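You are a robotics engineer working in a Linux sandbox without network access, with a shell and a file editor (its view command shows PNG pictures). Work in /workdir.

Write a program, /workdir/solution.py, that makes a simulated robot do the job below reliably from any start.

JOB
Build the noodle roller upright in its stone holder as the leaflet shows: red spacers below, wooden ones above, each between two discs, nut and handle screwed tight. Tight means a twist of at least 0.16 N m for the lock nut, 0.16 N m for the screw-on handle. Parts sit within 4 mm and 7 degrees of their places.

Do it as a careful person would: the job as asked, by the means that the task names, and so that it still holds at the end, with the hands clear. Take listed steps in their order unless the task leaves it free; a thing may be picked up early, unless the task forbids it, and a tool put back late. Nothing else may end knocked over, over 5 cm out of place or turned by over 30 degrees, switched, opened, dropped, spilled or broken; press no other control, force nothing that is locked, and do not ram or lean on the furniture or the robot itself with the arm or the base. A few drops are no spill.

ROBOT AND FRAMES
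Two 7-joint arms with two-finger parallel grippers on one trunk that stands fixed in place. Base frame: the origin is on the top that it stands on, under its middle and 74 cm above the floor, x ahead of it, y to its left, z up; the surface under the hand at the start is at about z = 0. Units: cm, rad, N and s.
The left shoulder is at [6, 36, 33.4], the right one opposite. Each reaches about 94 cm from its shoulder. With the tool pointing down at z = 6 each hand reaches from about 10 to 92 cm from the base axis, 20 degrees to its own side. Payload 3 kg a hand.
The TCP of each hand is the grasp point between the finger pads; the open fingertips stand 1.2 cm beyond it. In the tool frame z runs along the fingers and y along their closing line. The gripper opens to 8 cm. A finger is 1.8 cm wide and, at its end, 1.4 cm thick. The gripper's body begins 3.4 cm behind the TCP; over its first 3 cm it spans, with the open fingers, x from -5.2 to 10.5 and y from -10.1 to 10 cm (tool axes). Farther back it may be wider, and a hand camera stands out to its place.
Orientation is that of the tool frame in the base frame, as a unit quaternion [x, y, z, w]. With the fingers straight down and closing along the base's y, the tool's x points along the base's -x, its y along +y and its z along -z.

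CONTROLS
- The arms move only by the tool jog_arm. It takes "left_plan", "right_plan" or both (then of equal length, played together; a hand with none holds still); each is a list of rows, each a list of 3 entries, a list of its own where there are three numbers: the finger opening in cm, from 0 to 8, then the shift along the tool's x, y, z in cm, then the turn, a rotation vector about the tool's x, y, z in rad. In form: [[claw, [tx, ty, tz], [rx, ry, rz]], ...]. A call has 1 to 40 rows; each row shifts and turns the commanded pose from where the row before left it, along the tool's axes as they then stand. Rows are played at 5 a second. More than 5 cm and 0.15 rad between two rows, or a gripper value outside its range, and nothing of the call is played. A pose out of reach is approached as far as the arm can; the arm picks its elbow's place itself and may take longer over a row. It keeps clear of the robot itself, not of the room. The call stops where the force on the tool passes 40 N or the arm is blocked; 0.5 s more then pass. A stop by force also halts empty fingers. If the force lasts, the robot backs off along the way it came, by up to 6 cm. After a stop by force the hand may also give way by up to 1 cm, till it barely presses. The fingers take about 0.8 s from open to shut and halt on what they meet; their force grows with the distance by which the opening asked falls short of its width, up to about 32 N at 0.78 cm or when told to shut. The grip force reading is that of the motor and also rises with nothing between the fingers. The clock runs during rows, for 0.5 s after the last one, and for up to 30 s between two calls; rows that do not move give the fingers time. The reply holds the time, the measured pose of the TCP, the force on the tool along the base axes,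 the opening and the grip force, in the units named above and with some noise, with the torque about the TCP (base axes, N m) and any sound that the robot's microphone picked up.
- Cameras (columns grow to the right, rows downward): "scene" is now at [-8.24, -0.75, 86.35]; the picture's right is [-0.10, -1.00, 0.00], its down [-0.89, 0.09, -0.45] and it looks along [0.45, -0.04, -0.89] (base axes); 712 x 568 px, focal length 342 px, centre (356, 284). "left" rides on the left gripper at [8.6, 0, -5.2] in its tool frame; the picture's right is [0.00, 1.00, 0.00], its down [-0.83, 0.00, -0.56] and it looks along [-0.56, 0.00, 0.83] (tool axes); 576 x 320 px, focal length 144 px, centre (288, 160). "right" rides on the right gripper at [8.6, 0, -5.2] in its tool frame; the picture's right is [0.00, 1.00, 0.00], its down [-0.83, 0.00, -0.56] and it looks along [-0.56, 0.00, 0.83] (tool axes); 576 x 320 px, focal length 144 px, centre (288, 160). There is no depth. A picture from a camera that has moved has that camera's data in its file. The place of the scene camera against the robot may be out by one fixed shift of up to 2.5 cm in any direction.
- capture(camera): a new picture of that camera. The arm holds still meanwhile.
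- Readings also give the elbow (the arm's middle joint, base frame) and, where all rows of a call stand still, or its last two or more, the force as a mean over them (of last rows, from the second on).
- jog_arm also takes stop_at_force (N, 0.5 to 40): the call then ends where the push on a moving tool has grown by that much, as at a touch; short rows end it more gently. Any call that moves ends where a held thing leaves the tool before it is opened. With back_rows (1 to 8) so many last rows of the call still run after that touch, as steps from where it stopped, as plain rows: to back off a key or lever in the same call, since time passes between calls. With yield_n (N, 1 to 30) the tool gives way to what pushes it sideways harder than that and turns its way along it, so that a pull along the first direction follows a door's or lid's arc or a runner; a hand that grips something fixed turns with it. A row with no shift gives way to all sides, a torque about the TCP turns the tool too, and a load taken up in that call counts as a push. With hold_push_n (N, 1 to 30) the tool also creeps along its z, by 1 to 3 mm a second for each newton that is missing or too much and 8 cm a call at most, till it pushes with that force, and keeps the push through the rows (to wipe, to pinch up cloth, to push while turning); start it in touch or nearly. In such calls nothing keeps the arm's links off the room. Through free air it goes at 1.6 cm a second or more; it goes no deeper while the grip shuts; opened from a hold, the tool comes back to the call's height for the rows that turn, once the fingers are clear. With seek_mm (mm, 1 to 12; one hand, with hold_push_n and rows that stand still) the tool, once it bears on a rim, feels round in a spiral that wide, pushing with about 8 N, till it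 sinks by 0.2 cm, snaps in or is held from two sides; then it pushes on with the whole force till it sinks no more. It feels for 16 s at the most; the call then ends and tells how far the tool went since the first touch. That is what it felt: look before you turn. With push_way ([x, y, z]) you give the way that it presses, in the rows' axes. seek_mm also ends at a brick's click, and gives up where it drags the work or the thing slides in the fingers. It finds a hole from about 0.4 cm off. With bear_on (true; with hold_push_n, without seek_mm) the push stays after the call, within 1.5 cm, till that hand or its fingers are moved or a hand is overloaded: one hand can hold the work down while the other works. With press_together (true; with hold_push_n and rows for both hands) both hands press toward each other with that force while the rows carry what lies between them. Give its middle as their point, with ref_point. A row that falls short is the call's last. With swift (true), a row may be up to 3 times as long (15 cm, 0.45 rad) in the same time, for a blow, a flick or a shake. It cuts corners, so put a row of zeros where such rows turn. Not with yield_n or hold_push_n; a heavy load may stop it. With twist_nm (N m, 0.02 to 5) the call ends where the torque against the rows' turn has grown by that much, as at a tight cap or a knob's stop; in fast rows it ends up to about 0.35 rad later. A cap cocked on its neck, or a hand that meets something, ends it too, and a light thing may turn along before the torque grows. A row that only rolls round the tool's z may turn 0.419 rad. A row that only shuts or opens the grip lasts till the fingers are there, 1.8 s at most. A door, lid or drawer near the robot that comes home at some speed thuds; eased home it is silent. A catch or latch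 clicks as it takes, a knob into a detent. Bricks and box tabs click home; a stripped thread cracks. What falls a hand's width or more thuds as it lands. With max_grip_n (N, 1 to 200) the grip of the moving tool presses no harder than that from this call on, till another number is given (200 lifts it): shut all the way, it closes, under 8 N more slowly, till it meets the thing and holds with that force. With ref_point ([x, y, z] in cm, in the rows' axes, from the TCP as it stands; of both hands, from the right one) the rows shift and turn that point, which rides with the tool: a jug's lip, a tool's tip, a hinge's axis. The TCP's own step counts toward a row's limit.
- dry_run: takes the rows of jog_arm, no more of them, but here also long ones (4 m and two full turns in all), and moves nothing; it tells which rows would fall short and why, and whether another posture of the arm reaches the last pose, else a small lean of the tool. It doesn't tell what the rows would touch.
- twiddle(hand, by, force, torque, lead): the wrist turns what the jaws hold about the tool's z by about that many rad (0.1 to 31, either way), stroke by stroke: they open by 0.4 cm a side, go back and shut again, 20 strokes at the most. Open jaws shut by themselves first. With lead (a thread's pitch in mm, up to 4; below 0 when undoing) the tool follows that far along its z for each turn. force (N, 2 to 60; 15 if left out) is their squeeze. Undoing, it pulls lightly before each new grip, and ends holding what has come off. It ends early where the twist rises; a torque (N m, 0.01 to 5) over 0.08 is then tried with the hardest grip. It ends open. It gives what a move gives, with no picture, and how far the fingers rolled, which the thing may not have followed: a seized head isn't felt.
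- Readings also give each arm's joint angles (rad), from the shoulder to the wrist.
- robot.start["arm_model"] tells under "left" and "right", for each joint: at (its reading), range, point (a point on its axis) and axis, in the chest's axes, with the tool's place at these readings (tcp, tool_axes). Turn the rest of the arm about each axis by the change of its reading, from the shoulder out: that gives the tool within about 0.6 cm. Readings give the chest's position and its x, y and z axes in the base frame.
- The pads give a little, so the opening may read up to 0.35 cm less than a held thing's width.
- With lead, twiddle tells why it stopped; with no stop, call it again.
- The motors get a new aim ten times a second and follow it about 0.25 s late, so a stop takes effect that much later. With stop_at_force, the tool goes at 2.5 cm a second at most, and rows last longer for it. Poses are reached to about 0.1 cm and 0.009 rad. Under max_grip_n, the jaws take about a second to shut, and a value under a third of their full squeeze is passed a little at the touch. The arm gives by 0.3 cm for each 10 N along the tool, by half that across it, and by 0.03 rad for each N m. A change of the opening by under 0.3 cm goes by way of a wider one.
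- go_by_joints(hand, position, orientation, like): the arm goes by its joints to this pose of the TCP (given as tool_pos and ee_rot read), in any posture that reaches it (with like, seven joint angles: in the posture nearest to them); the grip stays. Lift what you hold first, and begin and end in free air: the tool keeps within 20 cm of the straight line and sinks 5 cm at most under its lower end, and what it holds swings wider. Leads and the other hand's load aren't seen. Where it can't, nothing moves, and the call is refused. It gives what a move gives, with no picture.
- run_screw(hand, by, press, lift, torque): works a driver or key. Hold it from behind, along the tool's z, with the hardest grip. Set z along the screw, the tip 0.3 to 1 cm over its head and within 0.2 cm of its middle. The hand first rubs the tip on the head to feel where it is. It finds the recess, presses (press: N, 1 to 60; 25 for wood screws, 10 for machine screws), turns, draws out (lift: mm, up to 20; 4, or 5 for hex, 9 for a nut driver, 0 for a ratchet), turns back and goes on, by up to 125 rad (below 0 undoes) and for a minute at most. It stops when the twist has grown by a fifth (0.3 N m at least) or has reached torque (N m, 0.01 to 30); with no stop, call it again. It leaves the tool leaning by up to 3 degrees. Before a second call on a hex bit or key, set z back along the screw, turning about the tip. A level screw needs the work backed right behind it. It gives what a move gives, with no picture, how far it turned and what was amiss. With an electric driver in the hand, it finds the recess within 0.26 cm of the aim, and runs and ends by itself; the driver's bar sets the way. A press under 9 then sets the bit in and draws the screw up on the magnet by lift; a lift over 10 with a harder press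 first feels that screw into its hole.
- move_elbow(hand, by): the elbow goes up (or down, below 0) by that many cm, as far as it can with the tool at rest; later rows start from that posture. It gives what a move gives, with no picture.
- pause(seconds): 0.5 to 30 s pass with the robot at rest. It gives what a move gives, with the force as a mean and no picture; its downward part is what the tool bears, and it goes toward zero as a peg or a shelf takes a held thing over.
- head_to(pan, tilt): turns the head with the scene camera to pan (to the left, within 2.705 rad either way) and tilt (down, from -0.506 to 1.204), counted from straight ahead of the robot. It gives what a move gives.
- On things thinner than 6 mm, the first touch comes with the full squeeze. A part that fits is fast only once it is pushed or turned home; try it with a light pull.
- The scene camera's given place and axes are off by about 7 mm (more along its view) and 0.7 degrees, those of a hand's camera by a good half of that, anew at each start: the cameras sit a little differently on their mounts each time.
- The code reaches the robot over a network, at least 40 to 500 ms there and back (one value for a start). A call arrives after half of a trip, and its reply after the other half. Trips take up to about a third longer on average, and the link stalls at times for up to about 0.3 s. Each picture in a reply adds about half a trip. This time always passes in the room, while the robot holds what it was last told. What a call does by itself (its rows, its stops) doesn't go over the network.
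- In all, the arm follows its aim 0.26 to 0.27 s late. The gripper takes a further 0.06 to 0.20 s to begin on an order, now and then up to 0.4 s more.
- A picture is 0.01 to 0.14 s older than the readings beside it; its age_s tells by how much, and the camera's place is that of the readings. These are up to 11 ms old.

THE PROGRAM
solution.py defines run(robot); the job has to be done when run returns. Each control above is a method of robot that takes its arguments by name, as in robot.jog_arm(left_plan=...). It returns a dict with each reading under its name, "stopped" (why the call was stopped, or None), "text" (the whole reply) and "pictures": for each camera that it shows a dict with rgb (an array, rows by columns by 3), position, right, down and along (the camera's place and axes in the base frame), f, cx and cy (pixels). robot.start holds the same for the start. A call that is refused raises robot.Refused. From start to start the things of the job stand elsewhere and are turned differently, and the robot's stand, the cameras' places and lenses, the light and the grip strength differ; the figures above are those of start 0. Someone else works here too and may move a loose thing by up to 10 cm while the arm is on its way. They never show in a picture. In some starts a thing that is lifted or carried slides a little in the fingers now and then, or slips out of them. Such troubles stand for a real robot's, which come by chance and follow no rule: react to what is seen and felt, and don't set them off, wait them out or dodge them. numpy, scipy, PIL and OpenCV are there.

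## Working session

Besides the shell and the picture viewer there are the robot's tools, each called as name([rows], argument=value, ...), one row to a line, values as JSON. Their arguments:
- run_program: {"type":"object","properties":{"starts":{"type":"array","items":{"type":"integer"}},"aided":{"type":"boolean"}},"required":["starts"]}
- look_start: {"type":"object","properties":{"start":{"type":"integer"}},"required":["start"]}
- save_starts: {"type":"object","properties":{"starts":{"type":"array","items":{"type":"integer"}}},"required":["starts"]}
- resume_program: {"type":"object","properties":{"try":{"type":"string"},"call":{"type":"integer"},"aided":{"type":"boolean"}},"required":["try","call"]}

Start 0 reads:
t: 0.0
left_tool_pos: [64.01, 26.82, 29.06]
left_ee_rot: [0.0, 1.0, 0.0, 0.0]
left_wrist_force: [0.9, 1.2, -0.6]
left_wrist_torque: [-0.01, 0.0, -0.05]
left_grip_width: 8.01
left_grasp_force: 0.1
left_joint angles: [0.084, 0.157, 0.077, 1.979, -0.014, 1.007, 0.168]
left_elbow: [18.89, 34.39, 63.19]
right_tool_pos: [49.38, -19.14, 33.85]
right_ee_rot: [0.0, 1.0, 0.0, 0.0]
right_wrist_force: [0.9, 0.3, 0.4]
right_wrist_torque: [0.02, -0.01, 0.03]
right_grip_width: 8.0
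right_grasp_force: 0.0
right_joint angles: [0.23, -0.251, 0.133, 2.33, 0.038, 1.061, 0.34]
right_elbow: [5.63, -34.9, 66.03]
chest position: [-0.0, -0.01, 33.4]
chest axes: [[1.0, 0.0, 0.0], [0.0, 1.0, 0.0], [0.0, 0.0, 1.0]]
head pan, tilt: [-0.098, 1.101]
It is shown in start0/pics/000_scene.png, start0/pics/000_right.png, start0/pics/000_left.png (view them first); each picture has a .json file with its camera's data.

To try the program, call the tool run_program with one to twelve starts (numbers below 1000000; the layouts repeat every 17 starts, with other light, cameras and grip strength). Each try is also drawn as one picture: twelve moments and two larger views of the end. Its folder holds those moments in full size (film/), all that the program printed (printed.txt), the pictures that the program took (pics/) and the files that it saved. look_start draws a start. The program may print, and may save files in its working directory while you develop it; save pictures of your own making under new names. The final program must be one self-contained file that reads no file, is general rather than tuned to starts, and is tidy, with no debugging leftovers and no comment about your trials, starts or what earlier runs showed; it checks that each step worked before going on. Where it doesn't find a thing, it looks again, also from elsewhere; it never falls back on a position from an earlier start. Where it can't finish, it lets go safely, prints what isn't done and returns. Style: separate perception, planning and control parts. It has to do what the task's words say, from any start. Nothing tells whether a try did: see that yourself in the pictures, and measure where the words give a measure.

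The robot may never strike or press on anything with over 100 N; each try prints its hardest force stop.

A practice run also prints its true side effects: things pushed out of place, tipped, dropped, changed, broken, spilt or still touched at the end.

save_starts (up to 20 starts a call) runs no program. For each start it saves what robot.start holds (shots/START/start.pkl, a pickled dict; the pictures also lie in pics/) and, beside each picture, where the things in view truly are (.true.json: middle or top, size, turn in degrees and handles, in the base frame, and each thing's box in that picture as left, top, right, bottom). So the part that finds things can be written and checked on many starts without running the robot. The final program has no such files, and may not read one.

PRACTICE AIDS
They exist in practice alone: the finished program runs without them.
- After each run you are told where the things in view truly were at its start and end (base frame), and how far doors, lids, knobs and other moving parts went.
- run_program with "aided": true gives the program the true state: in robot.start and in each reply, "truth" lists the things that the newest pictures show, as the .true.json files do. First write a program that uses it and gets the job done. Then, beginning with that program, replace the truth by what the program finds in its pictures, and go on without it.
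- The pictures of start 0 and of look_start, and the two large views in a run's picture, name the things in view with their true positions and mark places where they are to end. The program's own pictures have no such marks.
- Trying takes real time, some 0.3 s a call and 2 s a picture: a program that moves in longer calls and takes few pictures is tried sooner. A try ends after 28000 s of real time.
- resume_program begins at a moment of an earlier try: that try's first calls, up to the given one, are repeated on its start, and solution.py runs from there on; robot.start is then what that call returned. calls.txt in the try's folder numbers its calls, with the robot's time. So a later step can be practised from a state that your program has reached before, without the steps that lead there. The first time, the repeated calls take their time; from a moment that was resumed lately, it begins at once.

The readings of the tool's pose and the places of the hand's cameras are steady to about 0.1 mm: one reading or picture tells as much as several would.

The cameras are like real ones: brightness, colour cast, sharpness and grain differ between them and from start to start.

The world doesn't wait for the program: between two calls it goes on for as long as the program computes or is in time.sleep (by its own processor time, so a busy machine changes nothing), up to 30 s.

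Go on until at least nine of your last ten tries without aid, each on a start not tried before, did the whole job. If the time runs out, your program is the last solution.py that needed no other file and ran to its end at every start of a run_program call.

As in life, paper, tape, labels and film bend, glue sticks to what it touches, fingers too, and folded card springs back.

```bash
cd /workdir; ls -laR . | head -50; cat start0/pics/*.json; nproc; free -g; python3 -c "import cv2, scipy, numpy; print(cv2.__version__, scipy.__version__, numpy.__version__)"
```

```text
.:
total 16
drwxr-xr-x  4 agent agent 4096 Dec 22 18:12 .
drwxr-xr-x 22 root  root  4096 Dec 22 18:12 ..
drwxr-xr-x  2 agent agent 4096 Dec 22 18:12 pics
drwxr-xr-x  3 agent agent 4096 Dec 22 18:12 start0

./pics:
total 8
drwxr-xr-x 2 agent agent 4096 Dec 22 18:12 .
drwxr-xr-x 4 agent agent 4096 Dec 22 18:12 ..

./start0:
total 12
drwxr-xr-x 3 agent agent 4096 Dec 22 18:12 .
drwxr-xr-x 4 agent agent 4096 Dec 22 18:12 ..
drwxr-xr-x 2 agent agent 4096 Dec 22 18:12 pics

./start0/pics:
total 984
drwxr-xr-x 2 agent agent   4096 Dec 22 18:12 .
drwxr-xr-x 3 agent agent   4096 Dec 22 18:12 ..
-rw-r--r-- 1 agent agent    192 Jan  1  1970 000_left.json
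-rw-r--r-- 1 agent agent 205714 Jan  1  1970 000_left.png
-rw-r--r-- 1 agent agent    191 Jan  1  1970 000_right.json
-rw-r--r-- 1 agent agent 239948 Jan  1  1970 000_right.png
-rw-r--r-- 1 agent agent    194 Jan  1  1970 000_scene.json
-rw-r--r-- 1 agent agent 534578 Jan  1  1970 000_scene.png
{"position": [55.42, 26.84, 34.32], "right": [-0.0011, 1.0, 0.0007], "down": [0.8274, 0.0006, 0.5617], "along": [0.5617, 0.0012, -0.8274], "f": 144.2, "cx": 288.0, "cy": 160.0, "age_s": 0.119}{"position": [40.82, -19.2, 39.05], "right": [-0.001, 1.0, 0.0008], "down": [0.8274, 0.0005, 0.5616], "along": [0.5616, 0.0013, -0.8274], "f": 144.2, "cx": 288.0, "cy": 160.0, "age_s": 0.107}{"position": [-8.24, -0.75, 86.35], "right": [-0.0972, -0.9953, 0.0], "down": [-0.8876, 0.0867, -0.4523], "along": [0.4502, -0.044, -0.8919], "f": 341.7, "cx": 356.0, "cy": 284.0, "age_s": 0.12}2
               total        used        free      shared  buff/cache   available
Mem:               3           0           3           0           0           3
Swap:              0           0           0
4.12.0 1.16.1 2.3.5
```

View /workdir/start0/pics/000_scene.png

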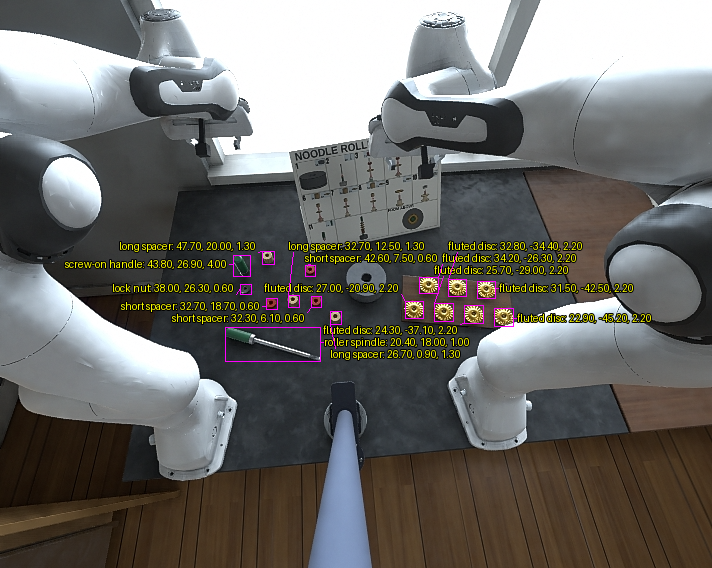

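View /workdir/start0/pics/000_right.png

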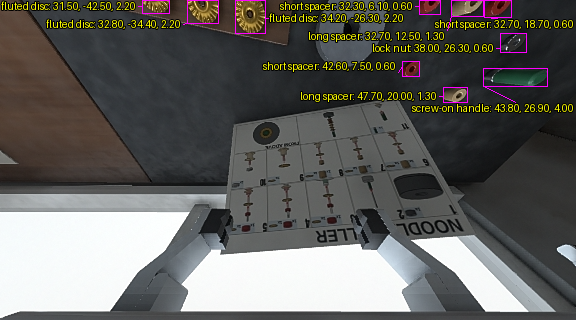

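View /workdir/start0/pics/000_left.png

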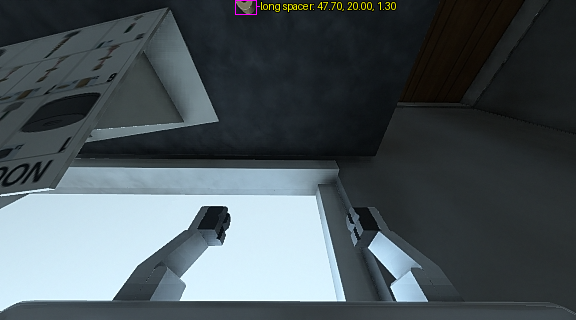

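save_starts(starts=[0,1,2,3,4,5,6,7,8,9,10,11,12,13,14,15,16])

```text
shots/0: start.pkl, pics/000_scene.true.json, pics/000_right.true.json, pics/000_left.true.json
shots/1: start.pkl, pics/000_scene.true.json, pics/000_right.true.json, pics/000_left.true.json
shots/2: start.pkl, pics/000_scene.true.json, pics/000_right.true.json, pics/000_left.true.json
shots/3: start.pkl, pics/000_scene.true.json, pics/000_right.true.json, pics/000_left.true.json
shots/4: start.pkl, pics/000_scene.true.json, pics/000_right.true.json, pics/000_left.true.json
shots/5: start.pkl, pics/000_scene.true.json, pics/000_right.true.json, pics/000_left.true.json
shots/6: start.pkl, pics/000_scene.true.json, pics/000_right.true.json, pics/000_left.true.json
shots/7: start.pkl, pics/000_scene.true.json, pics/000_right.true.json, pics/000_left.true.json
shots/8: start.pkl, pics/000_scene.true.json, pics/000_right.true.json, pics/000_left.true.json
shots/9: start.pkl, pics/000_scene.true.json, pics/000_right.true.json, pics/000_left.true.json
shots/10: start.pkl, pics/000_scene.true.json, pics/000_right.true.json, pics/000_left.true.json
shots/11: start.pkl, pics/000_scene.true.json, pics/000_right.true.json, pics/000_left.true.json
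shots/12: start.pkl, pics/000_scene.true.json, pics/000_right.true.json, pics/000_left.true.json
shots/13: start.pkl, pics/000_scene.true.json, pics/000_right.true.json, pics/000_left.true.json
shots/14: start.pkl, pics/000_scene.true.json, pics/000_right.true.json, pics/000_left.true.json
shots/15: start.pkl, pics/000_scene.true.json, pics/000_right.true.json, pics/000_left.true.json
shots/16: start.pkl, pics/000_scene.true.json, pics/000_right.true.json, pics/000_left.true.json
```

```bash
cd /workdir; ls shots/0 shots/0/pics; cat shots/0/pics/000_scene.true.json; python3 -c "
import pickle
d=pickle.load(open('shots/0/start.pkl','rb'))
for k,v in d.items():
    if k=='pictures':
        for c,p in v.items(): print(c,{a:(b if a!='rgb' else b.shape) for a,b in p.items()})
    else: print(k,repr(v))
"
```

```text
shots/0:
pics
start.pkl

shots/0/pics:
000_left.json
000_left.png
000_left.true.json
000_right.json
000_right.png
000_right.true.json
000_scene.json
000_scene.png
000_scene.true.json
{"time_s": 0.0, "things": [{"name": "roller spindle", "centre": [20.4, 18.0, 1.0], "size": [2.6, 2.6, 26.4], "yaw": 147.0, "tilt": 93, "foot_top_z": [-1.1, 3.2], "box": [225, 327, 320, 361]}, {"name": "fluted disc", "centre": [27.0, -20.9, 2.2], "size": [5.2, 5.2, 0.6], "yaw": -100.0, "tilt": 0, "foot_top_z": [1.9, 2.5], "box": [405, 301, 423, 318]}, {"name": "short spacer", "centre": [32.3, 6.1, 0.6], "size": [2.8, 2.8, 1.3], "yaw": 79.0, "tilt": 0, "foot_top_z": [0.0, 1.3], "box": [311, 296, 321, 307]}, {"name": "fluted disc", "centre": [25.7, -29.0, 2.2], "size": [5.2, 5.2, 0.6], "yaw": -100.0, "tilt": 0, "foot_top_z": [1.9, 2.5], "box": [434, 303, 453, 321]}, {"name": "short spacer", "centre": [32.7, 18.7, 0.6], "size": [2.8, 2.8, 1.3], "yaw": -86.0, "tilt": 0, "foot_top_z": [0.0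, 1.3], "box": [266, 298, 277, 309]}, {"name": "fluted disc", "centre": [24.3, -37.1, 2.2], "size": [5.2, 5.2, 0.6], "yaw": -100.0, "tilt": 0, "foot_top_z": [1.9, 2.5], "box": [464, 305, 483, 323]}, {"name": "short spacer", "centre": [42.6, 7.5, 0.6], "size": [2.8, 2.8, 1.3], "yaw": -32.0, "tilt": 0, "foot_top_z": [0.0, 1.3], "box": [305, 265, 315, 276]}, {"name": "fluted disc", "centre": [22.9, -45.2, 2.2], "size": [5.2, 5.2, 0.6], "yaw": -100.0, "tilt": 0, "foot_top_z": [1.9, 2.5], "box": [494, 308, 513, 326]}, {"name": "long spacer", "centre": [32.7, 12.5, 1.3], "size": [2.8, 2.8, 2.5], "yaw": 170.0, "tilt": 0, "foot_top_z": [0.0, 2.5], "box": [288, 295, 299, 307]}, {"name": "fluted disc", "centre": [34.2, -26.3, 2.2], "size": [5.2, 5.2, 0.6], "yaw": -100.0, "tilt": 0, "foot_top_z": [1.9, 2.5], "box": [419, 277, 438, 293]}, {"name": "long spacer", "centre": [26.7, 0.9, 1.3], "size": [2.8, 2.8, 2.5], "yaw": -89.0, "tilt": 0, "foot_top_z": [0.0, 2.5], "box": [330, 311, 341, 324]}, {"name": "fluted disc", "centre": [32.8, -34.4, 2.2], "size": [5.2, 5.2, 0.6], "yaw": -100.0, "tilt": 0, "foot_top_z": [1.9, 2.5], "box": [448, 279, 466, 296]}, {"name": "long spacer", "centre": [47.7, 20.0, 1.3], "size": [2.8, 2.8, 2.5], "yaw": -71.0, "tilt": 0, "foot_top_z": [0.0, 2.5], "box": [262, 251, 274, 264]}, {"name": "fluted disc", "centre": [31.5, -42.5, 2.2], "size": [5.2, 5.2, 0.6], "yaw": -100.0, "tilt": 0, "foot_top_z": [1.9, 2.5], "box": [477, 281, 495, 298]}, {"name": "lock nut", "centre": [38.0, 26.3, 0.6], "size": [2.9, 2.9, 1.1], "yaw": -79.0, "tilt": 0, "foot_top_z": [0.0, 1.1], "box": [240, 284, 251, 294]}, {"name": "screw-on handle", "centre": [43.8, 26.9, 4.0], "size": [2.6, 2.6, 8.0], "yaw": -82.0, "tilt": 0, "foot_top_z": [0.0, 8.0], "box": [233, 255, 250, 276]}]}stopped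 None
text 't: 0.0\nleft_tool_pos: [64.01, 26.82, 29.06]\nleft_ee_rot: [0.0, 1.0, 0.0, 0.0]\nleft_wrist_force: [0.9, 1.2, -0.6]\nleft_wrist_torque: [-0.01, 0.0, -0.05]\nleft_grip_width: 8.01\nleft_grasp_force: 0.1\nleft_joint angles: [0.084, 0.157, 0.077, 1.979, -0.014, 1.007, 0.168]\nleft_elbow: [18.89, 34.39, 63.19]\nright_tool_pos: [49.38, -19.14, 33.85]\nright_ee_rot: [0.0, 1.0, 0.0, 0.0]\nright_wrist_force: [0.9, 0.3, 0.4]\nright_wrist_torque: [0.02, -0.01, 0.03]\nright_grip_width: 8.0\nright_grasp_force: 0.0\nright_joint angles: [0.23, -0.251, 0.133, 2.33, 0.038, 1.061, 0.34]\nright_elbow: [5.63, -34.9, 66.03]\nchest position: [-0.0, -0.01, 33.4]\nchest axes: [[1.0, 0.0, 0.0], [0.0, 1.0, 0.0], [0.0, 0.0, 1.0]]\nhead pan, tilt: [-0.098, 1.101]'
t 0.0
left_tool_pos [64.01, 26.82, 29.06]
left_ee_rot [0.0, 1.0, 0.0, 0.0]
left_wrist_force [0.9, 1.2, -0.6]
left_wrist_torque [-0.01, 0.0, -0.05]
left_grip_width 8.01
left_grasp_force 0.1
left_joint angles [0.084, 0.157, 0.077, 1.979, -0.014, 1.007, 0.168]
left_elbow [18.89, 34.39, 63.19]
right_tool_pos [49.38, -19.14, 33.85]
right_ee_rot [0.0, 1.0, 0.0, 0.0]
right_wrist_force [0.9, 0.3, 0.4]
right_wrist_torque [0.02, -0.01, 0.03]
right_grip_width 8.0
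right_grasp_force 0.0
right_joint angles [0.23, -0.251, 0.133, 2.33, 0.038, 1.061, 0.34]
right_elbow [5.63, -34.9, 66.03]
chest position [-0.0, -0.01, 33.4]
chest axes [[1.0, 0.0, 0.0], [0.0, 1.0, 0.0], [0.0, 0.0, 1.0]]
head pan, tilt [-0.098, 1.101]
scene {'position': array([-8.24, -0.75, 86.35]), 'right': array([-0.0972, -0.9953,  0.    ]), 'down': array([-0.8876,  0.0867, -0.4523]), 'along': array([ 0.4502, -0.044 , -0.8919]), 'f': 341.7, 'cx': 356.0, 'cy': 284.0, 'age_s': 0.12, 'rgb': (568, 712, 3)}
right {'position': array([ 40.82, -19.2 ,  39.05]), 'right': array([-1.e-03,  1.e+00,  8.e-04]), 'down': array([8.274e-01, 5.000e-04, 5.616e-01]), 'along': array([ 0.5616,  0.0013, -0.8274]), 'f': 144.2, 'cx': 288.0, 'cy': 160.0, 'age_s': 0.107, 'rgb': (320, 576, 3)}
left {'position': array([55.42, 26.84, 34.32]), 'right': array([-1.1e-03,  1.0e+00,  7.0e-04]), 'down': array([8.274e-01, 6.000e-04, 5.617e-01]), 'along': array([ 0.5617,  0.0012, -0.8274]), 'f': 144.2, 'cx': 288.0, 'cy': 160.0, 'age_s': 0.119, 'rgb': (320, 576, 3)}
arm_model {'left': {'at': [0.08343, 0.15691, 0.07645, 1.97851, -0.01414, 1.00671, 0.16668], 'range': [[-2.86234, 2.86234], [-1.72788, 1.72788], [-2.86234, 2.86234], [0.10472, 3.03687], [-2.86234, 2.86234], [-0.57596, 3.12414], [-3.64774, 2.07694]], 'point': [[6.0, 36.0, 0.0], [6.0, 36.0, 0.0], [10.92, 35.59, 31.22], [18.96, 34.28, 29.93], [55.33, 28.28, 16.37], [55.33, 28.28, 16.37], [64.01, 26.83, 5.67]], 'axis': [[0.0, 0.0, -1.0], [0.0834, 0.9965, 0.0], [-0.1557, 0.013, -0.9877], [0.1584, 0.9873, -0.0119], [-0.8334, 0.1401, 0.5346], [0.1658, 0.9862, -0.0001], [-0.0001, 0.0001, 1.0]], 'slides': [False, False, False, False, False, False, False], 'tcp': [64.01, 26.82, -4.33], 'tool_axes': [[-1.0, -0.0001, -0.0001], [-0.0001, 1.0, -0.0001], [0.0001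, -0.0001, -1.0]]}, 'right': {'at': [0.23108, -0.25203, 0.13212, 2.32984, 0.0377, 1.06203, 0.34051], 'range': [[-2.86234, 2.86234], [-1.72788, 1.72788], [-2.86234, 2.86234], [0.10472, 3.03687], [-2.86234, 2.86234], [-0.57596, 3.12414], [-3.64774, 2.07694]], 'point': [[6.0, -36.0, 0.0], [6.0, -36.0, 0.0], [-1.67, -37.8, 30.6], [5.79, -34.93, 32.64], [41.08, -22.1, 21.14], [41.08, -22.1, 21.14], [49.38, -19.16, 10.44]], 'axis': [[0.0, 0.0, 1.0], [-0.229, 0.9734, 0.0], [-0.2428, -0.0571, 0.9684], [-0.3511, 0.9358, -0.0328], [0.8232, 0.2918, -0.4871], [-0.3341, 0.9426, 0.0], [0.0001, 0.0001, -1.0]], 'slides': [False, False, False, False, False, False, False], 'tcp': [49.38, -19.15, 0.44], 'tool_axes': [[-1.0, 0.0, -0.0001], [0.0, 1.0, 0.0001], [0.0001, 0.0001, -1.0]]}}
```

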